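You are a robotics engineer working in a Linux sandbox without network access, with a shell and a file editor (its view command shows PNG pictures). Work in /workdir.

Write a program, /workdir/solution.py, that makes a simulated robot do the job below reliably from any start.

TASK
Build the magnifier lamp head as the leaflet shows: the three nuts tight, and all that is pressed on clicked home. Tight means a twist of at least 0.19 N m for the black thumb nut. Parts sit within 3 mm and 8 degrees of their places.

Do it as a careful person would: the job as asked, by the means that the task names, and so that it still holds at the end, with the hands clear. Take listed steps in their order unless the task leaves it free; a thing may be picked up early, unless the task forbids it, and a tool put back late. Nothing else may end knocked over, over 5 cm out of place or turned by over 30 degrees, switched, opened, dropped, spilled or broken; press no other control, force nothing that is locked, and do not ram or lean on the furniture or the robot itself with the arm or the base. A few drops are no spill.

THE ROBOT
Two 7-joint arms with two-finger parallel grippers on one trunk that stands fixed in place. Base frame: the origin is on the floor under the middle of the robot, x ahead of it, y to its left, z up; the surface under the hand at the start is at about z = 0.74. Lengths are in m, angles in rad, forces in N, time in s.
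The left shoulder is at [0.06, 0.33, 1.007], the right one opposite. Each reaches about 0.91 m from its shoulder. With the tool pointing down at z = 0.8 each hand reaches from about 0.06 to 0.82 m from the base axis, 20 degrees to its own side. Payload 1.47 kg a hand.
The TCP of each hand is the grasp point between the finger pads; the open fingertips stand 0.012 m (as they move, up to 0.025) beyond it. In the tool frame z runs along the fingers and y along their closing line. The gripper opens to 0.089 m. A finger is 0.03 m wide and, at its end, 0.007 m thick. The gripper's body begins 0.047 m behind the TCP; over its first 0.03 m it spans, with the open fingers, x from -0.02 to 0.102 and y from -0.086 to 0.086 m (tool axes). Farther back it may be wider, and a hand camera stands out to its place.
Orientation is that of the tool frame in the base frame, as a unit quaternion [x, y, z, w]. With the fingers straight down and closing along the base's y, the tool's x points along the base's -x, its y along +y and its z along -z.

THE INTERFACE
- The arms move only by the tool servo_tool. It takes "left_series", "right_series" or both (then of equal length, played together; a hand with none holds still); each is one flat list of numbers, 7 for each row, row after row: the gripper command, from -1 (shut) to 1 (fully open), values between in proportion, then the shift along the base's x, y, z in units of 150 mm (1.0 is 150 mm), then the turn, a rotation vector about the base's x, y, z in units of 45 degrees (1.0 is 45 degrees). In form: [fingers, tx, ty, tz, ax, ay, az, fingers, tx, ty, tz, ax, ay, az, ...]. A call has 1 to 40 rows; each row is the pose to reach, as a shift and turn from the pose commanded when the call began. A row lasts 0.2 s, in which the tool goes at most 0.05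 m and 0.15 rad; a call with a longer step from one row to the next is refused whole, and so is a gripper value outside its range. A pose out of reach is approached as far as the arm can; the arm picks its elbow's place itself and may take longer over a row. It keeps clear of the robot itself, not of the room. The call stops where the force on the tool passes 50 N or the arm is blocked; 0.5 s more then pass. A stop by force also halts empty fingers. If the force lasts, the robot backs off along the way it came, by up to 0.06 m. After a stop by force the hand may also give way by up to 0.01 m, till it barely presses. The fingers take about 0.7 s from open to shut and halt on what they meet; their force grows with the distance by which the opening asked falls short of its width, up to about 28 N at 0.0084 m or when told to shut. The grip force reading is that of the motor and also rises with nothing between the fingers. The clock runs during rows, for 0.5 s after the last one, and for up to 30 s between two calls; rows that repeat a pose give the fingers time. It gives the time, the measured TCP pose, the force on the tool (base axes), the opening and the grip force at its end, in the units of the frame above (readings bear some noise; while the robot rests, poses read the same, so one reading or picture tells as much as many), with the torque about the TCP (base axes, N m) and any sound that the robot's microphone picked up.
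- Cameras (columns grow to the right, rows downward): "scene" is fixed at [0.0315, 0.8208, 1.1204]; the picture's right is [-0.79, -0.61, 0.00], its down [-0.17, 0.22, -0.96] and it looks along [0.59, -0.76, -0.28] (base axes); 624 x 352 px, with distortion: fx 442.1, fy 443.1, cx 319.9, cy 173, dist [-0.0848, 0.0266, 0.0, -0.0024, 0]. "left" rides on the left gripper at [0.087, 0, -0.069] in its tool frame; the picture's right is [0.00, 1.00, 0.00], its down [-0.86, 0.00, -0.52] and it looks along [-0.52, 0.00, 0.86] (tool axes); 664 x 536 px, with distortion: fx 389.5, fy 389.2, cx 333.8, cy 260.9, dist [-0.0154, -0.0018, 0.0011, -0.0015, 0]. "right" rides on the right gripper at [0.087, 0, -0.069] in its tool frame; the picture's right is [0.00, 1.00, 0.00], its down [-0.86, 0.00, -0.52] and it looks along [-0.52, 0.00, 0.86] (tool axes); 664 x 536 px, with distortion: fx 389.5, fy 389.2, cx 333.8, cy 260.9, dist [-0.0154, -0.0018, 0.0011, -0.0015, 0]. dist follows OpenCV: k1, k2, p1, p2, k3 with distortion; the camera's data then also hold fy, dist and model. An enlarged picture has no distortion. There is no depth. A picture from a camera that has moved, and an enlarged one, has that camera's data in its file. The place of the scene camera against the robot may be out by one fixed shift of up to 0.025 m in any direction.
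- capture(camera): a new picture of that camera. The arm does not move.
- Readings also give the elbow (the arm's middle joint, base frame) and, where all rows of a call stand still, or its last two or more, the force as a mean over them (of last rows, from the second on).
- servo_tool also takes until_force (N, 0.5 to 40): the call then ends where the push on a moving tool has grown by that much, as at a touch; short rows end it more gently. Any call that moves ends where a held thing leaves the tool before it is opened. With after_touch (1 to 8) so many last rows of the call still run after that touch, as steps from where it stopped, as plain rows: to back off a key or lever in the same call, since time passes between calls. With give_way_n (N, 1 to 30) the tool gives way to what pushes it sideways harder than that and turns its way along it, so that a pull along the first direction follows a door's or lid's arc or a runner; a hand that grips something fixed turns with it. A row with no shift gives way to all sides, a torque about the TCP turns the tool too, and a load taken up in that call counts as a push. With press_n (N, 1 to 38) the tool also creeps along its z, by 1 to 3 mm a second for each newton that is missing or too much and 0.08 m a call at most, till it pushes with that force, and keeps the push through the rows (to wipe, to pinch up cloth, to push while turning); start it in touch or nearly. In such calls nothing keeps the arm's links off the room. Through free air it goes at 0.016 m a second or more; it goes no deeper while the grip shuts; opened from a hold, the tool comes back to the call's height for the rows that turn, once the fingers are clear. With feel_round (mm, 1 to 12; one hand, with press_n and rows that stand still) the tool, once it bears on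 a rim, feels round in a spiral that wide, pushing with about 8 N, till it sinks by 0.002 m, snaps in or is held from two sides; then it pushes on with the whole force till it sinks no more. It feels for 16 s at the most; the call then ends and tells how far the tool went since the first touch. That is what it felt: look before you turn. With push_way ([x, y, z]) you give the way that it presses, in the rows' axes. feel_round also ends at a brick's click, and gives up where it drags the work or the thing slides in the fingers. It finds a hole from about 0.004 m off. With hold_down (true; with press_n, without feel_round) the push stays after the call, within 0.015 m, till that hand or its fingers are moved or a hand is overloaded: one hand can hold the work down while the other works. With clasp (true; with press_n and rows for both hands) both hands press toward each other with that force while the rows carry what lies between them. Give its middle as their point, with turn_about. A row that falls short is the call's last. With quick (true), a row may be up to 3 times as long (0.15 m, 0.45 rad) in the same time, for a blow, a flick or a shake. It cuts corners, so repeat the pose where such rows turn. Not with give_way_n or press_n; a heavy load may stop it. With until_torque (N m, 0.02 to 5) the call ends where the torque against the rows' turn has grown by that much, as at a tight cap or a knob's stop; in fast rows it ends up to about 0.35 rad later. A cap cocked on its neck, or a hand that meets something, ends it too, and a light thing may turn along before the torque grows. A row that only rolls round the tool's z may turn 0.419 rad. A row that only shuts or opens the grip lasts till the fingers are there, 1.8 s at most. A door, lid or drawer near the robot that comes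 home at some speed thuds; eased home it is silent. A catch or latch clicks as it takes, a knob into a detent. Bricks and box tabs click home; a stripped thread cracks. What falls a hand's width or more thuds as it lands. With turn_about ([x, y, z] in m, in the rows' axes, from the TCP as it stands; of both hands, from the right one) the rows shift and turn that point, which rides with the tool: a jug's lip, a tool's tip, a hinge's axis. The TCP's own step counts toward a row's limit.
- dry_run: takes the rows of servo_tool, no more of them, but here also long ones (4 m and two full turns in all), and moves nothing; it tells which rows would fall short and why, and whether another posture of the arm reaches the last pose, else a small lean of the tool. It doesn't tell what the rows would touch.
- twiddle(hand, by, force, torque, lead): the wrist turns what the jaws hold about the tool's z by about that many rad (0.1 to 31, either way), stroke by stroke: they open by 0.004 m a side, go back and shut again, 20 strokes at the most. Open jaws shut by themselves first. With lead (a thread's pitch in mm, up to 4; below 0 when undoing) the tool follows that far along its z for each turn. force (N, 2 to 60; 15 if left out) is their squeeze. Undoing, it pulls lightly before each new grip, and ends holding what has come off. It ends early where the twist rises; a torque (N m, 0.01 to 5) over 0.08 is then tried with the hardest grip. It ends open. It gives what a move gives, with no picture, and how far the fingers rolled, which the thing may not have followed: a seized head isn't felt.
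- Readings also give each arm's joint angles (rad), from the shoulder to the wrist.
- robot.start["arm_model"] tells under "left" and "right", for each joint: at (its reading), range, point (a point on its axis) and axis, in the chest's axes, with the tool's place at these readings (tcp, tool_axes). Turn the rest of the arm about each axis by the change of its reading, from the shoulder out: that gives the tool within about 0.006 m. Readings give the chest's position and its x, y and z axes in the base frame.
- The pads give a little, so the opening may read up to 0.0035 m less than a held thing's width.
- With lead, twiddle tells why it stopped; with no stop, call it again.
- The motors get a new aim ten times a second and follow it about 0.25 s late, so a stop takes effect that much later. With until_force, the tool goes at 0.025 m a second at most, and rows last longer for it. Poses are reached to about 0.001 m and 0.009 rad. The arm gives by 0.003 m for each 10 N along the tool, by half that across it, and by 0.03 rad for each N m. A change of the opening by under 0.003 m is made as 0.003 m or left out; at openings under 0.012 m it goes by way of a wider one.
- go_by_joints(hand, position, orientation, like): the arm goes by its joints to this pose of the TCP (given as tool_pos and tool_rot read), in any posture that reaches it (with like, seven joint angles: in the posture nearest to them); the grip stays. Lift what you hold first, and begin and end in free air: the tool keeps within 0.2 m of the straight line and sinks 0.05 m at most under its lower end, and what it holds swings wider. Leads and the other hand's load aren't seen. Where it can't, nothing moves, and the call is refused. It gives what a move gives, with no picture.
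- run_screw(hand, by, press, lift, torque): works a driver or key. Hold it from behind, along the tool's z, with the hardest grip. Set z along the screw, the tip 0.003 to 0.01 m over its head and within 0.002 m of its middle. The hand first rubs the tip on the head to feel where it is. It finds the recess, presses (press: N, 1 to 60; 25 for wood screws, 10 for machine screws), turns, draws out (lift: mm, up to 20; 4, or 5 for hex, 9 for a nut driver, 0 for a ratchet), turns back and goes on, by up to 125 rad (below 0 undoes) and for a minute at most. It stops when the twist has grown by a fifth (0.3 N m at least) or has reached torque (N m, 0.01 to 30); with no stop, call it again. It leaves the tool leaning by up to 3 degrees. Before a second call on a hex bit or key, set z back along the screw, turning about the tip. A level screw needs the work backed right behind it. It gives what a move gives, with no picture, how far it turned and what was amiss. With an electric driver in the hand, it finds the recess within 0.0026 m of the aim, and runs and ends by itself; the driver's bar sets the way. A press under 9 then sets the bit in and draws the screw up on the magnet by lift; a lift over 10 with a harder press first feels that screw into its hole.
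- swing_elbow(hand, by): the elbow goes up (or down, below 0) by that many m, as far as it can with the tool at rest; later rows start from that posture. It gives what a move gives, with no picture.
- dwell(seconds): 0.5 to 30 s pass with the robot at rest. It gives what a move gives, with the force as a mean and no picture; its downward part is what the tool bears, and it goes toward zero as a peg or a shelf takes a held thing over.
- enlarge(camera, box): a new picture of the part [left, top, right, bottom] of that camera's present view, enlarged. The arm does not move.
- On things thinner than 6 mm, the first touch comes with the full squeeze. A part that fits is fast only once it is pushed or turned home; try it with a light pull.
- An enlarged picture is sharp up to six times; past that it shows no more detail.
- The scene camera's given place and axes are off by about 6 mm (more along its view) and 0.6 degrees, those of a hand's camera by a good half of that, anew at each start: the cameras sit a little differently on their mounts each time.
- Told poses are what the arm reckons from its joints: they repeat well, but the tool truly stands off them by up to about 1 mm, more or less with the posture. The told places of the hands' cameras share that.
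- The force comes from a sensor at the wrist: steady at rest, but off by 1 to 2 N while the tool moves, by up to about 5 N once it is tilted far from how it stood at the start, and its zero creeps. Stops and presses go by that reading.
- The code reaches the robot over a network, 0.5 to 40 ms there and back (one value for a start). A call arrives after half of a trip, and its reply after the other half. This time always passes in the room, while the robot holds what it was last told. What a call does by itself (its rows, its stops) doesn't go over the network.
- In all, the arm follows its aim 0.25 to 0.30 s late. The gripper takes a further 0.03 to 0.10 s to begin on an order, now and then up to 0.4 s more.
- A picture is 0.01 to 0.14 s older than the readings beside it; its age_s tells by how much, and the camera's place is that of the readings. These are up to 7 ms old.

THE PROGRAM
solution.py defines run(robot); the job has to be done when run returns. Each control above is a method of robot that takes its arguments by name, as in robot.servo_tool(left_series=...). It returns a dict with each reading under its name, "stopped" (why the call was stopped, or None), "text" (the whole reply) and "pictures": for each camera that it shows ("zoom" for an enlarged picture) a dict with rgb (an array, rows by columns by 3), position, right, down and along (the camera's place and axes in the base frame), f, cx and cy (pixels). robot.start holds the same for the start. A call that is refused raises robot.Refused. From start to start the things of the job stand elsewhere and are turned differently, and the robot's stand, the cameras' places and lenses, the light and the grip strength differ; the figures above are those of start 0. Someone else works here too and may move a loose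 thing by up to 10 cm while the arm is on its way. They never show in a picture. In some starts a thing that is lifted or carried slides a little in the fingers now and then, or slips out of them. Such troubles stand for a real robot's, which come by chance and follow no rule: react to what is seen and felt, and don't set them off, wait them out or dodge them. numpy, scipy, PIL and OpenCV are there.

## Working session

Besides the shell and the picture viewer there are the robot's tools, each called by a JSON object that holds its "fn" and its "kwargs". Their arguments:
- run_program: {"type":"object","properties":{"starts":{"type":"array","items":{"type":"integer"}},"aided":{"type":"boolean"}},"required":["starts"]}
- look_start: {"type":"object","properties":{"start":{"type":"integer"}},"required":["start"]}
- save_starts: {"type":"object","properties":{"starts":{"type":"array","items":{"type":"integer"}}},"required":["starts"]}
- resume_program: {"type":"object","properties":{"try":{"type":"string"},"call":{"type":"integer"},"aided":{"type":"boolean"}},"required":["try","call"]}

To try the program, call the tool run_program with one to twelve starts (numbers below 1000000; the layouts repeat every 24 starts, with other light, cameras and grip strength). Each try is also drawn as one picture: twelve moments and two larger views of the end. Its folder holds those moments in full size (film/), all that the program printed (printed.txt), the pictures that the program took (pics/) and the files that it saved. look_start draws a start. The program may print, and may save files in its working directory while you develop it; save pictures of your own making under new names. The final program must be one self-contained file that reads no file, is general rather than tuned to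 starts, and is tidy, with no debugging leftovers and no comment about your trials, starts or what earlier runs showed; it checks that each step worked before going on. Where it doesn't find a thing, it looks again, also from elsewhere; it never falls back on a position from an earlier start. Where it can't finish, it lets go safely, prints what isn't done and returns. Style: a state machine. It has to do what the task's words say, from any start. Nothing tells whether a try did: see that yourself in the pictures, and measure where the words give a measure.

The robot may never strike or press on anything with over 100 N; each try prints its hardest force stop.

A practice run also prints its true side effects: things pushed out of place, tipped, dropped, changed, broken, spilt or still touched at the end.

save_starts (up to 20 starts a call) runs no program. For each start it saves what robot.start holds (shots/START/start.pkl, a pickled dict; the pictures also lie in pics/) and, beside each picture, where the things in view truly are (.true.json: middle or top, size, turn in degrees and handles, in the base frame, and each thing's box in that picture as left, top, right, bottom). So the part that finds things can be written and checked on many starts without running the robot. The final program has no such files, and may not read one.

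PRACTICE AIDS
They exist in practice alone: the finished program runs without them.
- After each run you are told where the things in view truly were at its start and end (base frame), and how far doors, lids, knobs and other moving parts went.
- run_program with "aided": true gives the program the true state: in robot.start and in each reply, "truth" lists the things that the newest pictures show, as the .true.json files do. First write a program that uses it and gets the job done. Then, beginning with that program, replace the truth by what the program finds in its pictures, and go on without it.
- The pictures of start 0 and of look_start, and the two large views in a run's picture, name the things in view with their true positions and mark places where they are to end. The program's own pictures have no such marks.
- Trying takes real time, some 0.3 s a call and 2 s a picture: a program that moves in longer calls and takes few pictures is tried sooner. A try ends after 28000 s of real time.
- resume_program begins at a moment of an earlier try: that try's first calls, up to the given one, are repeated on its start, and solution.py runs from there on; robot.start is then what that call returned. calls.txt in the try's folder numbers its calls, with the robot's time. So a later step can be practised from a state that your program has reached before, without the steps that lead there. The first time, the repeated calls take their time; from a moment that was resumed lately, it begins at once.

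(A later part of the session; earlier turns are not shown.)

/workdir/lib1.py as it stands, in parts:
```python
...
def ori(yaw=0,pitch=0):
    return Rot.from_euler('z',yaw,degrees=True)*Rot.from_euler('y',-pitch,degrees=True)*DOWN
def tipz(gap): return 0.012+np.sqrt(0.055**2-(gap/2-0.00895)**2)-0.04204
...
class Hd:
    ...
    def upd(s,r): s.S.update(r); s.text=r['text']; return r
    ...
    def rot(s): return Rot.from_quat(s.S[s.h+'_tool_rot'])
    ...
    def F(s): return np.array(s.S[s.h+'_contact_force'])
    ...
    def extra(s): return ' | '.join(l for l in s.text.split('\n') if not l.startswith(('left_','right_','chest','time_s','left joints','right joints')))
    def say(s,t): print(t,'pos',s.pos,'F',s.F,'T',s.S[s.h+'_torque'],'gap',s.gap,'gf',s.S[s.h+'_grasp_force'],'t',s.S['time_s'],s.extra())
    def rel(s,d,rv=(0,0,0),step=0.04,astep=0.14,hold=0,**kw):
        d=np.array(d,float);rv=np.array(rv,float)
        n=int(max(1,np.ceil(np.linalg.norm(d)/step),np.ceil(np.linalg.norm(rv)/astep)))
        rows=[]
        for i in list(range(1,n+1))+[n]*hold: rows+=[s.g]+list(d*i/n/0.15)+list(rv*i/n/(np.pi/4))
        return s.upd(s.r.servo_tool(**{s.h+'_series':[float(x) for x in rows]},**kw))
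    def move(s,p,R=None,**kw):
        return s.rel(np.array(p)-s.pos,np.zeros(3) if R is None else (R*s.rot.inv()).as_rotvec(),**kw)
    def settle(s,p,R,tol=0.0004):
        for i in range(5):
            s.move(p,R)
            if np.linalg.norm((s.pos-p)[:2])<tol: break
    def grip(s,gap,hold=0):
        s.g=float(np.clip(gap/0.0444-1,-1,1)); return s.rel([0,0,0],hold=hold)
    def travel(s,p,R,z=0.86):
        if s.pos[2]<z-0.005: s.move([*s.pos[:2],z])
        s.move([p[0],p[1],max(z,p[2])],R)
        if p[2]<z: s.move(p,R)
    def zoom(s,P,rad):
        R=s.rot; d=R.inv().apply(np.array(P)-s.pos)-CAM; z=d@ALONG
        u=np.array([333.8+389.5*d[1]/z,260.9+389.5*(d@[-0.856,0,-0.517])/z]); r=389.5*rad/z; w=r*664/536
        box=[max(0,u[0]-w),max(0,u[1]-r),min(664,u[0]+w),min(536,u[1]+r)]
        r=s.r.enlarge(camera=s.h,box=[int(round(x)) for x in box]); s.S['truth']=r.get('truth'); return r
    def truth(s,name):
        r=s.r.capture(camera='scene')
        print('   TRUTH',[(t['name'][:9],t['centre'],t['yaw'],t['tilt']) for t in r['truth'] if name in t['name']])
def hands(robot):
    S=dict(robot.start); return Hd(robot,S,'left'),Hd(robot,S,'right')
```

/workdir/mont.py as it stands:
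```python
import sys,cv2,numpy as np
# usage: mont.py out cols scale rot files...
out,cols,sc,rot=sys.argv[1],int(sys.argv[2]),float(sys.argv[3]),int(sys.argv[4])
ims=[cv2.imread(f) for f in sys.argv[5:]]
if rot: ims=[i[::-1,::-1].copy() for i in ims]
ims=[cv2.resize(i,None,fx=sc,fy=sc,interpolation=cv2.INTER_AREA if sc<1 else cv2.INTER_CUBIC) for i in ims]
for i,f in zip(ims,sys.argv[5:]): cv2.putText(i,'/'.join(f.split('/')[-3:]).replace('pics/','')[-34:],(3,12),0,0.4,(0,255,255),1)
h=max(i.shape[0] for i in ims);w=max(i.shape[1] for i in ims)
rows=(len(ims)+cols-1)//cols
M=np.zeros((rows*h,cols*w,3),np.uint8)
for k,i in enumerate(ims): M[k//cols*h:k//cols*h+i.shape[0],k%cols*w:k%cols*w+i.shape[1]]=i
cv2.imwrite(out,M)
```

```bash
cd /workdir; sed -n 58,68p runs/008_start0/calls.txt; cat lib1.py > solution.py; cat >> solution.py <<'E'
H=np.array([0.6061,0.0570,0.75])
def U(a): return np.array([np.cos(np.radians(a)),np.sin(np.radians(a)),0])
def ringjob(a,name,c,ro,ri,ztip,ang,ang2,zplace):
    mid=(np.sqrt(ri**2-0.015**2)+ro)/2
    u=U(ang)
    R=ori(ang-270,0); p=np.r_[c,0]+u*mid; p[2]=ztip+tipz(0.01)
    a.grip(0.022); a.travel(p+[0,0,0.02],R); a.settle(p+[0,0,0.02],R); a.rel([0,0,-0.02],until_force=4)
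    a.grip(0); a.say('gripped'); a.rel([0,0,0.04]);  a.zoom(a.pos+[0,0,-0.025]-u*mid,0.07); a.truth(name)
    u=U(ang2); R=ori(ang2-270,0)
    q=H+u*mid; q[2]=p[2]+zplace+0.004
    a.travel(q,R); a.settle(q,R); a.truth(name); a.zoom(H+[0,0,0.04],0.07)
    a.rel([0,0,-0.03],step=0.002,until_force=3); a.say('placed'); a.truth(name)
    a.rel([0,0,0.0008]);a.grip(0.02);  a.rel([0,0,0.06]); a.truth(name); a.zoom(H+[0,0,0.03],0.07)
def run(robot):
    L,a=hands(robot)
    a.g=-0.5
    ringjob(a,'clamp',[0.7305,-0.133],0.0429,0.0392,0.755,180,180,0.046)
    R=ori(-30); p=np.array([0.567,-0.191,0.7545+0.025])
    a.grip(0.04); a.travel(p+[0,0,0.02],R); a.settle(p+[0,0,0.02],R); a.rel([0,0,-0.02],until_force=4); a.grip(0); a.say('nut')
    a.rel([0,0,0.04]); a.truth('nut')
    q=H+U(240)*0.0595; q[2]=p[2]+0.046+0.004
    a.travel(q,R); a.settle(q,R); a.say('above'); a.truth('nut'); a.zoom(q-[0,0,0.025],0.03)
    a.rel([0,0,-0.012],step=0.001,until_force=3); a.say('touch'); a.truth('nut')
    a.rel([0,0,0],hold=5,press_n=4); a.say('press'); a.truth('nut')
    for k in range(3):
        a.rel([0,0,0],[0,0,-1.2],press_n=4,astep=0.3); a.say('turn'); a.truth('nut')
    a.upd(robot.twiddle(hand='right',by=25,lead=1.0,torque=0.25)); a.say('twiddle'); a.truth('nut'); a.zoom(q-[0,0,0.03],0.03)
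E
```

```text
58 59.6 s capture
59 61.2 s servo_tool
60 62.1 s servo_tool
61 63.1 s servo_tool
62 63.1 s capture
63 63.1 s enlarge
64 64.4 s servo_tool
65 67.0 s servo_tool
66 67.9 s servo_tool
67 68.7 s servo_tool
68 70.2 s servo_tool
```

{"fn": "resume_program", "kwargs": {"try": "008_start0", "call": 61, "aided": true}}

```text
start 0: the program ran to its end; ended at 171 s after 55 calls; force stops 1, the hardest at 50 N; side effects: none; picture: runs/009_start0/film.png
truly, at the start (base frame, m): cushion ring middle [0.712, -0.314, 0.754], turned -44.0 degrees; magnifier lens middle [0.526, -0.309, 0.757], turned 35.0 degrees; clamp ring middle [0.741, -0.133, 0.756], turned -90.0 degrees; black thumb nut middle [0.473, 0.191, 0.752], turned 92.0 degrees; black thumb nut middle [0.467, -0.019, 0.747], turned 45.0 degrees; black thumb nut middle [0.567, -0.191, 0.757], turned -98.0 degrees; yellow bulb unit middle [0.539, 0.197, 0.759], turned -90.0 degrees; yellow bulb unit middle [0.626, 0.469, 0.749], turned -40.0 degrees; yellow bulb unit middle [0.502, 0.287, 0.759], turned 111.0 degrees; purple bulb unit middle [0.489, 0.345, 0.759], turned -44.0 degrees; purple bulb unit middle [0.509, 0.425, 0.759], turned 92.0 degrees; purple bulb unit middle [0.552, 0.475, 0.749], turned -154.0 degrees; lamp driver middle [0.612, -0.116, 0.76], turned 119.0 degrees; red plug-in fuse middle [0.669, -0.23, 0.755], turned -161.0 degrees; neck hood middle [0.769, 0.137, 0.768], turned -90.0 degrees; dimmer knob middle [0.769, -0.021, 0.758], turned -90.0 degrees
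truly, at the end (base frame, m): cushion ring middle [0.605, 0.057, 0.762], turned -45.0 degrees; magnifier lens middle [0.606, 0.057, 0.774], turned 34.0 degrees; clamp ring middle [0.652, 0.027, 0.787], turned -122.0 degrees; black thumb nut middle [0.473, 0.191, 0.752], turned 92.0 degrees; black thumb nut middle [0.467, -0.019, 0.747], turned 45.0 degrees; black thumb nut middle [0.576, 0.006, 0.795], turned 142.0 degrees; yellow bulb unit middle [0.539, 0.197, 0.759], turned -90.0 degrees; yellow bulb unit middle [0.626, 0.469, 0.749], turned -40.0 degrees; yellow bulb unit middle [0.502, 0.287, 0.759], turned 111.0 degrees; purple bulb unit middle [0.489, 0.345, 0.759], turned -44.0 degrees; purple bulb unit middle [0.509, 0.425, 0.759], turned 92.0 degrees; purple bulb unit middle [0.552, 0.475, 0.749], turned -154.0 degrees; lamp driver middle [0.612, -0.116, 0.76], turned 119.0 degrees; red plug-in fuse middle [0.669, -0.23, 0.755], turned -160.0 degrees; neck hood middle [0.769, 0.137, 0.768], turned -90.0 degrees; dimmer knob middle [0.769, -0.021, 0.758], turned -90.0 degrees
]
nut pos [ 0.5662 -0.1913  0.7789] F [-0.1  0.2  0.8] T [-0.04, -0.04, 0.01] gap 0.024 gf 28.1 t 93.2 
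   TRUTH [('black thu', [0.473, 0.191, 0.752], 92.0, 90), ('black thu', [0.467, -0.019, 0.747], 45.0, 0), ('black thu', [0.566, -0.191, 0.796], -98.0, 0)]
above pos [0.5764 0.0048 0.8277] F [-0.1  0.3  0.1] T [-0.05, -0.01, 0.01] gap 0.024 gf 27.8 t 101.1 stops so far: 1, the hardest at 50 N
   TRUTH [('black thu', [0.473, 0.191, 0.752], 92.0, 90), ('black thu', [0.467, -0.019, 0.747], 45.0, 0), ('black thu', [0.577, 0.004, 0.808], -101.0, 0)]
touch pos [0.5768 0.0052 0.8274] F [-0.1  0.2  0.7] T [-0.01, -0.04, 0.0] gap 0.024 gf 27.9 t 102.6 stops so far: 1, the hardest at 50 N | stopped in row 5 (right hand): the force on the tool changed by as much as was asked; the commanded pose now lies on the row's line, as far along as the tool got
   TRUTH [('black thu', [0.473, 0.191, 0.752], 92.0, 90), ('black thu', [0.467, -0.019, 0.747], 45.0, 0), ('black thu', [0.577, 0.005, 0.807], -101.0, 0)]
press pos [0.5769 0.0054 0.8274] F [-0.2  0.   4.6] T [0.07, -0.03, 0.01] gap 0.024 gf 27.2 t 104.4 stops so far: 1, the hardest at 50 N
   TRUTH [('black thu', [0.473, 0.191, 0.752], 92.0, 90), ('black thu', [0.467, -0.019, 0.747], 45.0, 0), ('black thu', [0.577, 0.005, 0.807], -101.0, 1)]
turn pos [0.577  0.0058 0.8265] F [1.5 1.5 3.7] T [0.01, -0.06, 0.02] gap 0.0236 gf 27.8 t 105.7 stops so far: 1, the hardest at 50 N
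   TRUTH [('black thu', [0.473, 0.191, 0.752], 92.0, 90), ('black thu', [0.467, -0.019, 0.747], 45.0, 0), ('black thu', [0.577, 0.005, 0.807], -170.0, 0)]
turn pos [0.5768 0.0051 0.8234] F [-0.1  0.   0.2] T [0.0, -0.01, 0.01] gap 0.0236 gf 28.4 t 107.1 stops so far: 1, the hardest at 50 N
   TRUTH [('black thu', [0.473, 0.191, 0.752], 92.0, 90), ('black thu', [0.467, -0.019, 0.747], 45.0, 0), ('black thu', [0.576, 0.005, 0.803], 121.0, 0)]
turn pos [0.5762 0.0048 0.8176] F [-0.2 -0.3 -0.1] T [-0.02, -0.02, 0.01] gap 0.0236 gf 27.8 t 108.5 stops so far: 1, the hardest at 50 N
   TRUTH [('black thu', [0.473, 0.191, 0.752], 92.0, 90), ('black thu', [0.467, -0.019, 0.747], 45.0, 0), ('black thu', [0.576, 0.005, 0.798], 52.0, 0)]
twiddle pos [0.5767 0.0063 0.8151] F [-0.2  0.2  0.2] T [-0.04, -0.04, 0.0] gap 0.036 gf 0.0 t 170.6 stops so far: 1, the hardest at 50 N | fingers rolled: 17.279 | strokes: 7
   TRUTH [('black thu', [0.473, 0.191, 0.752], 92.0, 90), ('black thu', [0.467, -0.019, 0.747], 45.0, 0), ('black thu', [0.576, 0.006, 0.795], 142.0, 0)]
```

```bash
cd /workdir; R=runs/009_start0; head -9 $R/printed.txt; Z=($(ls $R/pics/*zoom.png)); python3 mont.py /tmp/a.png 3 0.7 1 ${Z[@]}
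```

```text
gripped pos [ 0.6913 -0.1332  0.7796] F [-0.1  0.   0.3] T [-0.01, -0.01, 0.0] gap 0.0056 gf 26.6 t 72.2 
   TRUTH [('clamp rin', [0.741, -0.133, 0.795], -90.0, 0)]
   TRUTH [('clamp rin', [0.618, 0.057, 0.807], -90.0, 0)]
placed pos [0.5672 0.057  0.8266] F [-0.5 -0.2  0.6] T [0.03, -0.06, 0.01] gap 0.0056 gf 26.6 t 83.3 stopped in row 5 (right hand): the force on the tool changed by as much as was asked; the commanded pose now lies on the row's line, as far along as the tool got
   TRUTH [('clamp rin', [0.619, 0.057, 0.804], -90.0, 0)]
   TRUTH [('clamp rin', [0.618, 0.057, 0.803], -90.0, 0)]
nut pos [ 0.5662 -0.1913  0.7789] F [-0.1  0.2  0.8] T [-0.04, -0.04, 0.01] gap 0.024 gf 28.1 t 93.2 
   TRUTH [('black thu', [0.473, 0.191, 0.752], 92.0, 90), ('black thu', [0.467, -0.019, 0.747], 45.0, 0), ('black thu', [0.566, -0.191, 0.796], -98.0, 0)]
above pos [0.5764 0.0048 0.8277] F [-0.1  0.3  0.1] T [-0.05, -0.01, 0.01] gap 0.024 gf 27.8 t 101.1 stops so far: 1, the hardest at 50 N
```

View /tmp/a.png

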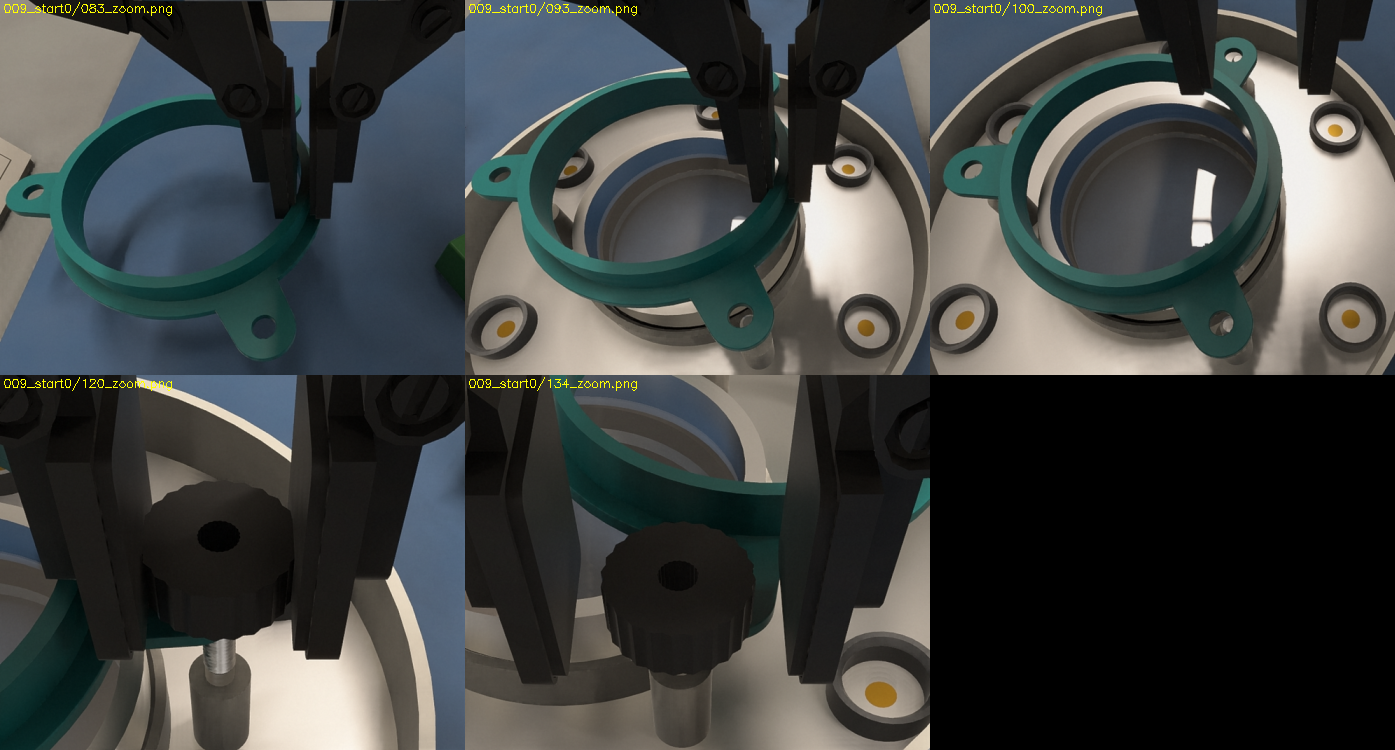

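```bash
cd /workdir; cat lib1.py > solution.py; cat >> solution.py <<'E'
H=np.array([0.6061,0.0570,0.75])
def U(a): return np.array([np.cos(np.radians(a)),np.sin(np.radians(a)),0])
def pick(a,p,R,open_,depth=0.02):
    a.grip(open_); a.travel(p+[0,0,depth],R); a.settle(p+[0,0,depth],R); a.rel([0,0,-depth],until_force=4); a.grip(0); a.rel([0,0,0.04])
def run(robot):
    L,a=hands(robot)
    a.g=-0.5
    R=ori(-90); p=np.array([0.7305-0.0402,-0.133,0.755+0.0247]); pick(a,p,R,0.022)
    q=H+U(180)*0.0395; q[2]=p[2]+0.05
    a.travel(q,R); a.settle(q,R); a.truth('clamp')
    a.rel([0,0,-0.03],step=0.002,until_force=3); a.say('touch')
    a.rel([0,0,0],hold=2,press_n=8,feel_round=4); a.say('feel'); a.truth('clamp')
    a.rel([0,0,0.0015]);a.grip(0.02);  a.rel([0,0,0.06]); a.truth('clamp'); a.zoom(H+[0,0,0.03],0.07)
    R=ori(-30); p=np.array([0.567,-0.191,0.7565+0.025]); pick(a,p,R,0.04)
    q=H+U(240)*0.0595; q[2]=p[2]+0.046+0.004; q[0]+=0.001
    a.travel(q,R); a.settle(q,R)
    a.rel([0,0,-0.012],step=0.001,until_force=3); a.say('touch')
    a.rel([0,0,0],hold=2,press_n=6,feel_round=3); a.say('feel'); a.truth('nut')
    for k in range(4):
        r=a.upd(robot.twiddle(hand='right',by=25,lead=1.0,torque=0.26)); a.say('twiddle'); a.truth('nut')
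        if 'rolled' in r['text'] and ('stop' in a.extra().replace('stops so','') or 'twist' in r['text']): break
    print({k:v for k,v in r.items() if k not in('text','truth') and not k.startswith(('left_','right_','chest'))})
    a.zoom(q-[0,0,0.035],0.03)
    a.rel([0,0,0.06]); a.move([0.45,-0.3,0.95],ori(-30))
    a=L
    R=ori(60+0); p=np.array([0.539,0.197,0.7595+0.025]); pick(a,p,ori(90),0.034); a.say('bulb')
    q=H+U(90)*0.0827; q[2]=p[2]+0.0145+0.004
    a.travel(q,ori(90)); a.settle(q,ori(90)); a.truth('yellow'); a.zoom(q-[0,0,0.03],0.03)
    a.rel([0,0,-0.012],step=0.001,until_force=3); a.say('touch')
    for f in (8,14,20,26,32):
        a.rel([0,0,0],hold=5,press_n=f); a.say(f'press{f}')
        if 'click' in a.text: break
    a.truth('yellow'); a.rel([0,0,0.005]); a.say('unload'); a.grip(0.03); a.rel([0,0,0.03]); a.zoom(q-[0,0,0.04],0.03)
E
```

```text
(no output)
```

{"fn": "resume_program", "kwargs": {"try": "008_start0", "call": 61, "aided": true}}

```text
start 0: the program ran to its end; ended at 351 s after 83 calls; force stops 0; side effects: none; picture: runs/010_start0/film.png
truly, at the start (base frame, m): cushion ring middle [0.712, -0.314, 0.754], turned -44.0 degrees; magnifier lens middle [0.526, -0.309, 0.757], turned 35.0 degrees; clamp ring middle [0.741, -0.133, 0.756], turned -90.0 degrees; black thumb nut middle [0.473, 0.191, 0.752], turned 92.0 degrees; black thumb nut middle [0.467, -0.019, 0.747], turned 45.0 degrees; black thumb nut middle [0.567, -0.191, 0.757], turned -98.0 degrees; yellow bulb unit middle [0.539, 0.197, 0.759], turned -90.0 degrees; yellow bulb unit middle [0.626, 0.469, 0.749], turned -40.0 degrees; yellow bulb unit middle [0.502, 0.287, 0.759], turned 111.0 degrees; purple bulb unit middle [0.489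, 0.345, 0.759], turned -44.0 degrees; purple bulb unit middle [0.509, 0.425, 0.759], turned 92.0 degrees; purple bulb unit middle [0.552, 0.475, 0.749], turned -154.0 degrees; lamp driver middle [0.612, -0.116, 0.76], turned 119.0 degrees; red plug-in fuse middle [0.669, -0.23, 0.755], turned -161.0 degrees; neck hood middle [0.769, 0.137, 0.768], turned -90.0 degrees; dimmer knob middle [0.769, -0.021, 0.758], turned -90.0 degrees
truly, at the end (base frame, m): cushion ring middle [0.605, 0.056, 0.762], turned -46.0 degrees; magnifier lens middle [0.606, 0.056, 0.774], turned 34.0 degrees; clamp ring middle [0.616, 0.055, 0.795], turned -90.0 degrees; black thumb nut middle [0.473, 0.191, 0.752], turned 92.0 degrees; black thumb nut middle [0.467, -0.019, 0.747], turned 45.0 degrees; black thumb nut middle [0.576, 0.004, 0.791], turned -87.0 degrees; yellow bulb unit middle [0.606, 0.14, 0.767], turned -90.0 degrees; yellow bulb unit middle [0.626, 0.469, 0.749], turned -40.0 degrees; yellow bulb unit middle [0.502, 0.287, 0.759], turned 111.0 degrees; purple bulb unit middle [0.489, 0.345, 0.759], turned -44.0 degrees; purple bulb unit middle [0.509, 0.425, 0.759], turned 92.0 degrees; purple bulb unit middle [0.552, 0.475, 0.749], turned -154.0 degrees; lamp driver middle [0.612, -0.116, 0.76], turned 119.0 degrees; red plug-in fuse middle [0.669, -0.23, 0.755], turned -161.0 degrees; neck hood middle [0.769, 0.137, 0.768], turned -90.0 degrees; dimmer knob middle [0.769, -0.021, 0.758], turned -90.0 degrees
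002] | stopped in row 3 (right hand): it sank and bears again, or is held from two sides; the commanded pose is now the measured one
   TRUTH [('black thu', [0.473, 0.191, 0.752], 92.0, 90), ('black thu', [0.467, -0.019, 0.747], 45.0, 0), ('black thu', [0.576, 0.005, 0.798], -99.0, 0)]
twiddle pos [0.5757 0.0051 0.8196] F [-0.3  0.3  0.9] T [-0.03, -0.05, 0.0] gap 0.036 gf 0.4 t 181.7 fingers rolled: 20.944 | strokes: 7
   TRUTH [('black thu', [0.473, 0.191, 0.752], 92.0, 90), ('black thu', [0.467, -0.019, 0.747], 45.0, 0)]
twiddle pos [0.5758 0.0047 0.8203] F [-0.1  0.2  0.3] T [-0.05, -0.02, 0.0] gap 0.0367 gf 0.0 t 243.0 fingers rolled: 9.599 | strokes: 8
   TRUTH [('black thu', [0.473, 0.191, 0.752], 92.0, 90), ('black thu', [0.467, -0.019, 0.747], 45.0, 0)]
twiddle pos [0.5757 0.0046 0.8222] F [-0.4  0.2  0.6] T [-0.05, -0.04, 0.0] gap 0.0 gf 22.8 t 315.8 fingers rolled: 10.751 | strokes: 7 | stopped: the grip shut on nothing
   TRUTH [('black thu', [0.473, 0.191, 0.752], 92.0, 90), ('black thu', [0.467, -0.019, 0.747], 45.0, 0), ('black thu', [0.575, 0.004, 0.791], -87.0, 0)]
{'stopped': 'the grip shut on nothing', 'time_s': 315.8, 'fingers rolled': 10.751, 'strokes': 7, 'pictures': {}}
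bulb pos [0.5389 0.1968 0.8249] F [ 0.5 -0.1  0.1] T [0.02, 0.08, -0.01] gap 0.018 gf 28.0 t 333.8 
   TRUTH [('yellow bu', [0.606, 0.139, 0.778], -90.0, 0), ('yellow bu', [0.626, 0.469, 0.749], -40.0, 0), ('yellow bu', [0.502, 0.287, 0.759], 111.0, 0)]
touch pos [0.6057 0.1398 0.8031] F [ 0.6 -0.2  1.1] T [0.04, 0.06, -0.01] gap 0.018 gf 27.9 t 338.7 stopped in row 3 (left hand): the force on the tool changed by as much as was asked; the commanded pose now lies on the row's line, as far along as the tool got
press8 pos [0.6057 0.1397 0.8029] F [-3.1  0.8  8. ] T [0.16, 0.14, 0.03] gap 0.018 gf 27.9 t 340.4 
press14 pos [0.6058 0.1397 0.8028] F [-5.9  1.7 13.4] T [0.26, 0.22, 0.03] gap 0.018 gf 28.0 t 342.2 
press20 pos [0.6059 0.1396 0.8027] F [-9.3  2.5 20. ] T [0.38, 0.31, 0.05] gap 0.018 gf 27.8 t 344.0 
press26 pos [0.6061 0.1395 0.8026] F [-12.1   3.4  25.2] T [0.46, 0.39, 0.06] gap 0.018 gf 28.2 t 345.7 
press32 pos [0.6065 0.1394 0.8026] F [-15.5   4.3  31.7] T [0.58, 0.45, 0.07] gap 0.018 gf 27.5 t 347.5 
   TRUTH [('yellow bu', [0.606, 0.139, 0.777], -90.0, 1), ('yellow bu', [0.626, 0.469, 0.749], -40.0, 0), ('yellow bu', [0.502, 0.287, 0.759], 111.0, 0)]
unload pos [0.6065 0.1393 0.8028] F [-12.2   3.3  25.4] T [0.48, 0.38, 0.08] gap 0.018 gf 28.1 t 348.2
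```

```bash
cd /workdir; R=$(ls -d runs/* | tail -1); cut -c1-420 $R/printed.txt | head -14; Z=($(ls $R/pics/*zoom.png)); python3 mont.py /tmp/a.png 4 0.6 1 ${Z[@]}
```

```text
   TRUTH [('clamp rin', [0.618, 0.057, 0.806], -90.0, 0)]
touch pos [0.5667 0.057  0.8267] F [-0.1  0.1  0.5] T [-0.08, -0.01, 0.01] gap 0.0056 gf 26.6 t 83.4 stopped in row 4 (right hand): the force on the tool changed by as much as was asked; the commanded pose now lies on the row's line, as far along as the tool got
feel pos [0.5643 0.0578 0.8115] F [-0.1 -0.1  1.6] T [-0.03, -0.01, 0.0] gap 0.0056 gf 26.6 t 88.8 the right tool went since the first touch: [-0.003, 0.0004, -0.015] | stopped in row 3 (right hand): it sank and bears again, or is held from two sides; the commanded pose is now the measured one
   TRUTH [('clamp rin', [0.616, 0.058, 0.789], -90.0, 0)]
   TRUTH [('clamp rin', [0.616, 0.058, 0.788], -90.0, 0)]
touch pos [0.5768 0.0052 0.8265] F [0.1 0.2 0.4] T [-0.04, 0.03, 0.01] gap 0.024 gf 28.3 t 111.8 stopped in row 8 (right hand): the force on the tool changed by as much as was asked; the commanded pose now lies on the row's line, as far along as the tool got
feel pos [0.5761 0.0047 0.8222] F [-0.6  0.   0.8] T [0.01, -0.01, 0.03] gap 0.024 gf 27.5 t 118.4 the right tool went since the first touch: [-0.0004, -0.0002, -0.0002] | stopped in row 3 (right hand): it sank and bears again, or is held from two sides; the commanded pose is now the measured one
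   TRUTH [('black thu', [0.473, 0.191, 0.752], 92.0, 90), ('black thu', [0.467, -0.019, 0.747], 45.0, 0), ('black thu', [0.576, 0.005, 0.798], -99.0, 0)]
twiddle pos [0.5757 0.0051 0.8196] F [-0.3  0.3  0.9] T [-0.03, -0.05, 0.0] gap 0.036 gf 0.4 t 181.7 fingers rolled: 20.944 | strokes: 7
   TRUTH [('black thu', [0.473, 0.191, 0.752], 92.0, 90), ('black thu', [0.467, -0.019, 0.747], 45.0, 0)]
twiddle pos [0.5758 0.0047 0.8203] F [-0.1  0.2  0.3] T [-0.05, -0.02, 0.0] gap 0.0367 gf 0.0 t 243.0 fingers rolled: 9.599 | strokes: 8
   TRUTH [('black thu', [0.473, 0.191, 0.752], 92.0, 90), ('black thu', [0.467, -0.019, 0.747], 45.0, 0)]
twiddle pos [0.5757 0.0046 0.8222] F [-0.4  0.2  0.6] T [-0.05, -0.04, 0.0] gap 0.0 gf 22.8 t 315.8 fingers rolled: 10.751 | strokes: 7 | stopped: the grip shut on nothing
   TRUTH [('black thu', [0.473, 0.191, 0.752], 92.0, 90), ('black thu', [0.467, -0.019, 0.747], 45.0, 0), ('black thu', [0.575, 0.004, 0.791], -87.0, 0)]
```

View /tmp/a.png

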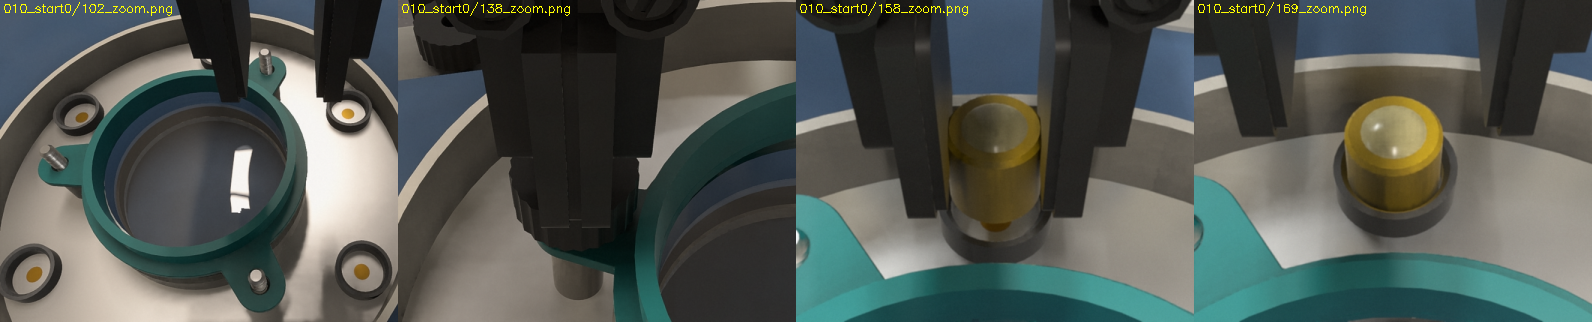

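```bash
cd /workdir; tail -n +84 runs/010_start0/calls.txt | head -32 | tr '\n' ';'; tail -3 runs/010_start0/calls.txt; cat lib1.py > solution.py; cat >> solution.py <<'E'
H=np.array([0.6061,0.0570,0.75])
def U(a): return np.array([np.cos(np.radians(a)),np.sin(np.radians(a)),0])
def pick(a,p,R,open_,depth=0.02):
    a.grip(open_); a.travel(p+[0,0,depth],R); a.settle(p+[0,0,depth],R); a.rel([0,0,-depth],until_force=4); a.grip(0); a.rel([0,0,0.04])
def press(a,fs):
    for f in fs:
        a.rel([0,0,0],hold=3,press_n=f); a.say(f'press{f}')
        if 'click' in a.text: break
def run(robot):
    a,r=hands(robot)
    a.truth('clamp')
    a.grip(0)
    q=H+U(90)*(0.0827-0.006); q[2]=0.776+0.0244+0.004
    a.move(q,ori(90)); a.rel([0,0,-0.012],step=0.002,until_force=3); a.say('touch')
    press(a,(6,12,18,24,30,36)); a.truth('yellow'); a.rel([0,0,0.05]); 
    a.travel(H+[-0.07,0,0.07],ori(10,25)); a.zoom(H+[0,0,0.035],0.07)
    # hood
    R=ori(0,25); tip=R.apply([0,0,tipz(0.049)])
    p=np.array([0.769,0.137,0.7500+0.016])-tip
    a.grip(0.07); a.travel(p+[0,0,0.04],R); a.settle(p+[0,0,0.04],R); a.rel([0,0,-0.04],until_force=4); a.say('down'); a.grip(0); a.rel([0,0,0.04]); a.say('hood'); a.truth('hood')
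    q=p+[0.6061+0.1427-0.769,0.057-0.137,0.008+0.012]
    a.travel(q,R); a.settle(q,R); a.truth('hood'); a.zoom([0.75,0.057,0.78],0.06)
    a.rel([0,0,-0.02],step=0.002,until_force=3); a.say('touch'); a.truth('hood')
    for f in (10,20,30):
        a.rel([0,0,0],hold=3,press_n=f,push_way=[0,0,-1]); a.say(f'press{f}')
        if 'click' in a.text: break
    a.truth('hood')
E
```

```text
84 91.5 s capture;85 91.5 s enlarge;86 92.4 s servo_tool;87 94.6 s servo_tool;88 95.5 s servo_tool;89 96.3 s servo_tool;90 97.0 s servo_tool;91 97.8 s servo_tool;92 98.5 s servo_tool;93 99.3 s servo_tool;94 100.6 s servo_tool;95 101.8 s servo_tool;96 102.7 s servo_tool;97 103.4 s servo_tool;98 105.0 s servo_tool;99 105.9 s servo_tool;100 106.6 s servo_tool;101 107.4 s servo_tool;102 108.1 s servo_tool;103 108.9 s servo_tool;104 109.7 s servo_tool;105 111.8 s servo_tool;106 118.4 s servo_tool;107 118.4 s capture;108 181.7 s twiddle;109 181.7 s capture;110 243.0 s twiddle;111 243.0 s capture;112 315.8 s twiddle;113 315.8 s capture;114 315.8 s enlarge;115 316.8 s servo_tool;142 350.1 s servo_tool
143 350.8 s servo_tool
144 350.8 s enlarge
```

```bash
cd /workdir; cat lib1.py > solution.py; cat >> solution.py <<'E'
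H=np.array([0.6061,0.0570,0.75])
def U(a): return np.array([np.cos(np.radians(a)),np.sin(np.radians(a)),0])
def tr(a):
    return [(t['name'][:5],t['centre'],t['yaw'],t['tilt']) for t in a.S['truth'] if ('nut' in t['name'] and t['centre'][2]>0.78) or 'clamp' in t['name']]
def roll(a,ang,dz=0,**kw):
    n=int(np.ceil(abs(ang)/0.41)); rows=[]
    z=a.rot.apply([0,0,1.0])
    for i in range(1,n+1): rows+=[a.g,0,0,dz*i/n/0.15,0,0,-ang*i/n/(np.pi/4)]
    return a.upd(a.r.servo_tool(right_series=rows,**kw))
def run(robot):
    L,a=hands(robot); a.g=-1
    a.upd(robot.capture(camera='right'))
    print(a.S['right_joint angles'],tr(a))
    for k in range(9):
        j=a.S['right_joint angles'][6]
        a.grip(0.031)
        roll(a,-(j+2.95))
        a.move([0.5758,0.0050,max(0.8222-0.001*k,0.8205)],hold=0)
        a.grip(0); g=a.gap; p=a.pos
        r=roll(a,5.8,-0.0009 if k<2 else 0,until_torque=0.2)
        print(k,p,g,'->',a.pos,a.F,a.S['right_torque'],a.S['right_joint angles'][6],a.S['time_s'],tr(a),a.extra())
        if r['stopped']: break
    a.grip(0.034); a.rel([0,0,0.04]); a.travel(H+[-0.07,-0.02,0.07],ori(-20,25)); a.zoom(H+[0,0,0.035],0.07); print(tr(a))
E
```

```text
(no output)
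```

{"fn": "resume_program", "kwargs": {"try": "010_start0", "call": 107, "aided": true}}

```text
start 0: the program ran to its end; ended at 223 s after 46 calls; force stops 0; side effects: none; picture: runs/011_start0/film.png
truly, at the start (base frame, m): cushion ring middle [0.712, -0.314, 0.754], turned -44.0 degrees; magnifier lens middle [0.526, -0.309, 0.757], turned 35.0 degrees; clamp ring middle [0.741, -0.133, 0.756], turned -90.0 degrees; black thumb nut middle [0.473, 0.191, 0.752], turned 92.0 degrees; black thumb nut middle [0.467, -0.019, 0.747], turned 45.0 degrees; black thumb nut middle [0.567, -0.191, 0.757], turned -98.0 degrees; yellow bulb unit middle [0.539, 0.197, 0.759], turned -90.0 degrees; yellow bulb unit middle [0.626, 0.469, 0.749], turned -40.0 degrees; yellow bulb unit middle [0.502, 0.287, 0.759], turned 111.0 degrees; purple bulb unit middle [0.489, 0.345, 0.759], turned -44.0 degrees; purple bulb unit middle [0.509, 0.425, 0.759], turned 92.0 degrees; purple bulb unit middle [0.552, 0.475, 0.749], turned -154.0 degrees; lamp driver middle [0.612, -0.116, 0.76], turned 119.0 degrees; red plug-in fuse middle [0.669, -0.23, 0.755], turned -161.0 degrees; neck hood middle [0.769, 0.137, 0.768], turned -90.0 degrees; dimmer knob middle [0.769, -0.021, 0.758], turned -90.0 degrees
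truly, at the end (base frame, m): cushion ring middle [0.605, 0.056, 0.762], turned -46.0 degrees; magnifier lens middle [0.605, 0.056, 0.774], turned 35.0 degrees; clamp ring middle [0.731, -0.132, 0.756], turned -90.0 degrees; black thumb nut middle [0.473, 0.191, 0.752], turned 92.0 degrees; black thumb nut middle [0.467, -0.019, 0.747], turned 45.0 degrees; black thumb nut middle [0.575, 0.005, 0.792], turned -78.0 degrees; yellow bulb unit middle [0.539, 0.197, 0.759], turned -90.0 degrees; yellow bulb unit middle [0.626, 0.469, 0.749], turned -40.0 degrees; yellow bulb unit middle [0.502, 0.287, 0.759], turned 111.0 degrees; purple bulb unit middle [0.489, 0.345, 0.759], turned -44.0 degrees; purple bulb unit middle [0.509, 0.425, 0.759], turned 92.0 degrees; purple bulb unit middle [0.552, 0.475, 0.749], turned -154.0 degrees; lamp driver middle [0.612, -0.116, 0.76], turned 119.0 degrees; red plug-in fuse middle [0.669, -0.23, 0.755], turned -160.0 degrees; neck hood middle [0.769, 0.137, 0.768], turned -90.0 degrees; dimmer knob middle [0.769, -0.021, 0.758], turned -90.0 degrees
[0.553, 0.648, -0.005, 1.571, 0.01, 0.944, -2.091] [('clamp', [0.731, -0.132, 0.756], -90.0, 0), ('black', [0.573, -0.008, 0.798], -100.0, 0)]
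0 [ 0.578  -0.0023  0.8209] 0.0248 -> [0.5761 0.003  0.8201] [ 1.9 -0.2  0.3] [-0.06, -0.1, 0.02] 2.484 148.4 [('clamp', [0.731, -0.132, 0.756], -90.0, 0), ('black', [0.572, -0.003, 0.797], -66.0, 0)] 
1 [0.5757 0.0024 0.8206] 0.0244 -> [0.5759 0.0059 0.8198] [ 0.7 -1.1  0.6] [0.05, -0.05, -0.01] 2.84 157.9 [('clamp', [0.731, -0.132, 0.756], -90.0, 0), ('black', [0.573, 0.004, 0.797], 173.0, 0)] 
2 [0.5763 0.004  0.8204] 0.0244 -> [0.5765 0.0038 0.8195] [-0.3 -0.3  0.3] [-0.06, -0.13, 0.0] 2.841 167.8 [('clamp', [0.731, -0.132, 0.756], -90.0, 0), ('black', [0.574, 0.002, 0.796], -87.0, 0)] 
3 [0.576  0.0024 0.8215] 0.0248 -> [0.5757 0.0056 0.8205] [2.  2.4 0.1] [-0.08, -0.09, 0.02] 2.848 178.0 [('clamp', [0.731, -0.132, 0.756], -90.0, 0), ('black', [0.574, 0.004, 0.795], -34.0, 0)] 
4 [0.5751 0.0048 0.8201] 0.0244 -> [0.575  0.0051 0.8191] [-4.  -1.1  0.8] [0.19, 0.03, 0.02] 2.855 187.8 [('clamp', [0.731, -0.132, 0.756], -90.0, 0), ('black', [0.574, 0.004, 0.794], -8.0, 0)] 
5 [0.5766 0.0048 0.8208] 0.0244 -> [0.5762 0.0065 0.8197] [2.1 2.5 0.1] [-0.06, -0.12, 0.03] 2.848 197.6 [('clamp', [0.731, -0.132, 0.756], -90.0, 0), ('black', [0.575, 0.005, 0.793], 24.0, 0)] 
6 [0.5769 0.0055 0.8214] 0.0248 -> [0.5764 0.0058 0.8205] [-1.4  1.4  0. ] [0.16, 0.07, -0.02] 2.843 207.8 [('clamp', [0.731, -0.132, 0.756], -90.0, 0), ('black', [0.575, 0.005, 0.792], 53.0, 0)] 
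7 [0.5757 0.005  0.8202] 0.0248 -> [0.576  0.0047 0.8197] [-0.5  1.6  0.6] [-0.11, -0.06, -0.1] -0.141 216.2 [('clamp', [0.731, -0.132, 0.756], -90.0, 0), ('black', [0.575, 0.005, 0.792], -78.0, 0)] stopped in row 9 (right hand): the torque grew by the amount asked; the commanded pose is now the measured one
[('clamp', [0.731, -0.132, 0.756], -90.0, 0), ('black', [0.575, 0.005, 0.792], -78.0, 0)]
```

View /workdir/runs/011_start0/film.png

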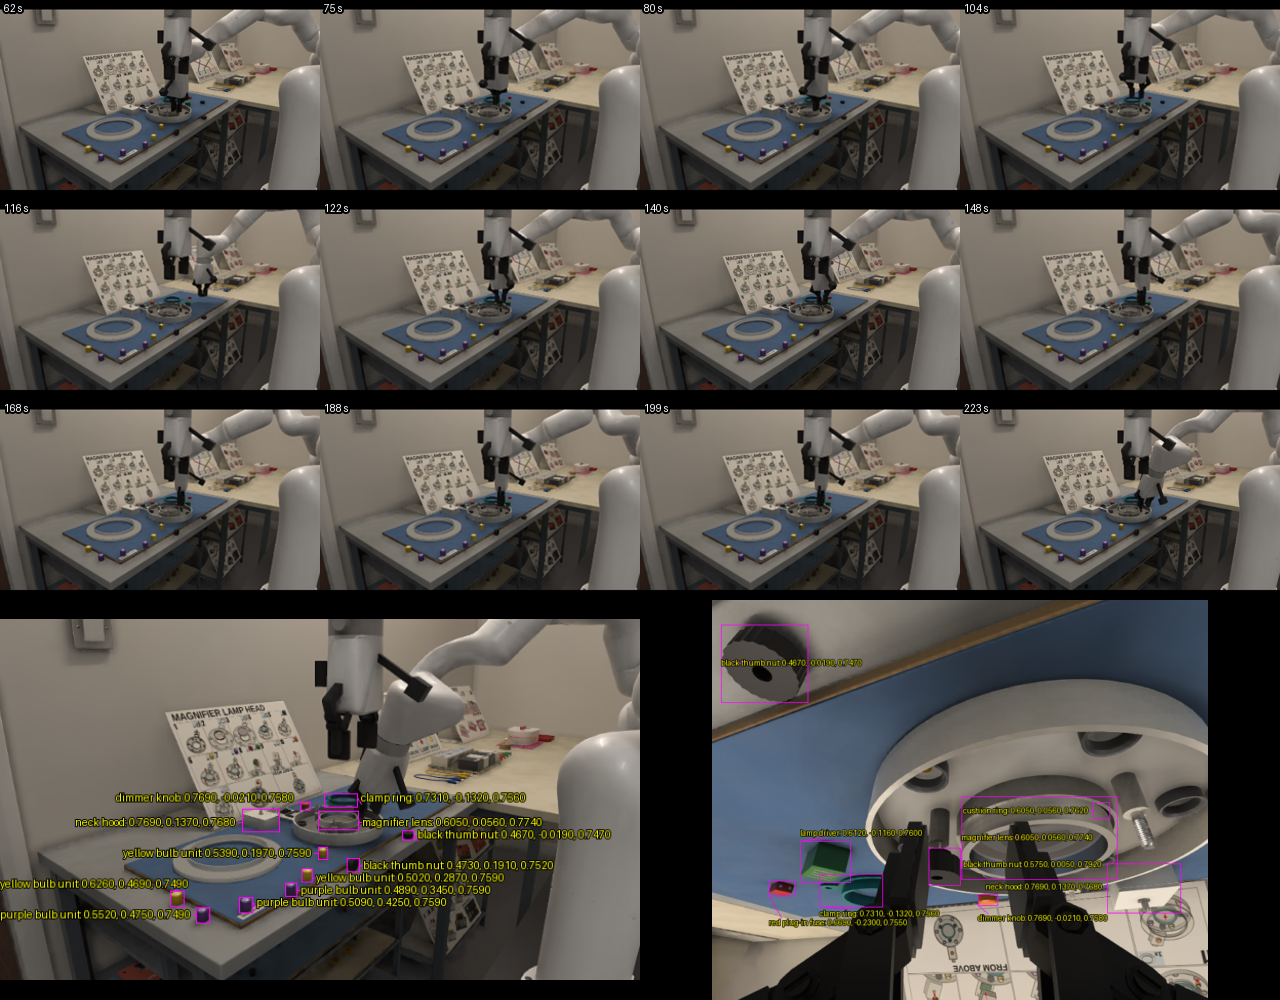

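```bash
cd /workdir; ls runs/011_start0 runs/011_start0/pics | tr '\n' ' '; head -3 runs/011_start0/calls.txt; sed -n '60,66p;104,112p' runs/011_start0/calls.txt | tr '\n' ';'
```

```text
runs/011_start0: calls.txt film film.png pics printed.txt solution.py  runs/011_start0/pics: 130_scene.json 130_scene.png 131_right.json 131_right.png 183_zoom.json 183_zoom.png 1 2.0 s servo_tool
2 3.3 s servo_tool
3 5.7 s servo_tool
60 62.1 s servo_tool;61 63.1 s servo_tool;62 63.9 s servo_tool;63 65.8 s servo_tool;64 66.8 s servo_tool;65 67.6 s servo_tool;66 69.0 s servo_tool;104 123.2 s servo_tool;105 125.0 s servo_tool;106 140.5 s servo_tool;107 140.5 s capture;108 140.5 s capture;109 141.5 s servo_tool;110 142.6 s servo_tool;111 143.4 s servo_tool;112 144.3 s servo_tool;
```

```bash
cd /workdir; cat lib1.py > solution.py; cat >> solution.py <<'E'
H=np.array([0.6061,0.0570,0.75])
def U(a): return np.array([np.cos(np.radians(a)),np.sin(np.radians(a)),0])
def tr(a,n): return [(t['centre'],t['yaw'],t['tilt']) for t in a.S['truth'] if n in t['name'] and np.linalg.norm(np.array(t['centre'])-a.pos)<0.15]
def say(a,t,n): print(t,a.pos,a.F,a.gap,tr(a,n),a.extra()[:70].replace('stopped in row','st'))
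def pick(a,p,R,open_,depth=0.02):
    a.grip(open_); a.travel(p+[0,0,depth],R); a.settle(p+[0,0,depth],R,0.0005); a.rel([0,0,-depth],until_force=4); a.grip(0); a.rel([0,0,0.04])
def put(a,q,R,n,fs,look,open_):
    a.travel(q,R); a.settle(q,R,0.0005); a.zoom(look,0.04); say(a,'above',n)
    a.rel([0,0,-0.025],step=0.002,until_force=3); say(a,'touch',n)
    a.rel([0,0,0],hold=2,press_n=8,feel_round=3,push_way=[0,0,-1]); say(a,'feel',n)
    for f in fs:
        if 'click' in a.text: break
        a.rel([0,0,0],hold=3,press_n=f,push_way=[0,0,-1]); say(a,f'p{f}',n)
    a.move(a.pos); a.rel([0,0,0.0033*a.F[2]/10*1.5]);say(a,'unl',n); a.grip(open_); a.rel([0,0,0.04]); say(a,'left',n)
def run(robot):
    a,r=hands(robot)
    r.move([0.45,-0.3,0.95],ori(-30))
    R=ori(90); p=np.array([0.539,0.197-0.0055,0.7595+0.025]); pick(a,p,R,0.034)
    q=H+U(90)*(0.0827-0.0055); q[2]=p[2]+0.0145+0.004
    put(a,q,R,'yellow',(14,20,26,32),q-[0,0,0.03],0.024)
    R=ori(0,20); tip=R.apply([0,0,tipz(0.049)])
    a.travel([0.6,0.2,0.9],ori(10,20))
    # driver by the right hand
    R=ori(29,25); tip=R.apply([0,0,tipz(0.032)]); p=np.array([0.612,-0.116,0.764])-tip-U(29)*0.006; pick(r,p,R,0.05)
    R=ori(0,25); q=H+[0.131-0.006,0,0.014+0.0133+0.004]-R.apply([0,0,tipz(0.032)]); a.move([0.45,0.35,0.95],ori(30))
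    put(r,q,R,'driver',(14,20,26,32),H+[0.131,0,0.02],0.04)
    r.travel([0.45,-0.3,0.95],ori(-30))
    R=ori(0,20); p=np.array([0.769-0.005,0.137,0.766])-R.apply([0,0,tipz(0.049)]); pick(a,p,R,0.07,0.04)
    q=p+[0.6061+0.1427-0.769,0.057-0.137,0.008+0.026]
    put(a,q,R,'hood',(14,20,26,32),H+[0.14,0,0.04],0.06)
    a.zoom(H+[0.14,0,0.03],0.06)
    a.travel([0.55,0.3,0.9],ori(30))
    R=ori(0,30); p=np.array([0.769-0.008,-0.021,0.763])-R.apply([0,0,tipz(0.021)]); pick(r,p,R,0.04)
    q=p+[0.6061+0.1427-0.769,0.057+0.021,0.008+0.037+0.004]
    put(r,q,R,'knob',(14,20,26,32),H+[0.1427,0,0.05],0.03)
    r.travel([0.45,-0.3,0.95],ori(-30))
    R=ori(90); p=np.r_[np.array([0.6804-0.0728,0.312]),0.7605+0.0247]; pick(a,p,R,0.024); a.zoom([0.68,0.312,0.80],0.12); say(a,'diff','diff')
    q=H+U(180)*0.0728; q[2]=p[2]+0.028+0.006
    put(a,q,R,'diff',(14,20,26,32),H+[0,0,0.04],0.018)
    a.zoom(H+[0,0,0.03],0.12)
    # drag test
    a.grip(0); a.travel(H+[-0.018,0,0.0244+0.004],ori(90)); say(a,'in hole','yellow')
    for k in range(5):
        a.rel([-0.005,0,0],hold=2,step=0.0025); say(a,'drag','yellow')
    a.rel([0.01,0,0]); a.rel([0,0,0.1]); a.zoom(H,0.12); say(a,'end','')
E
```

```text
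(no output)
```

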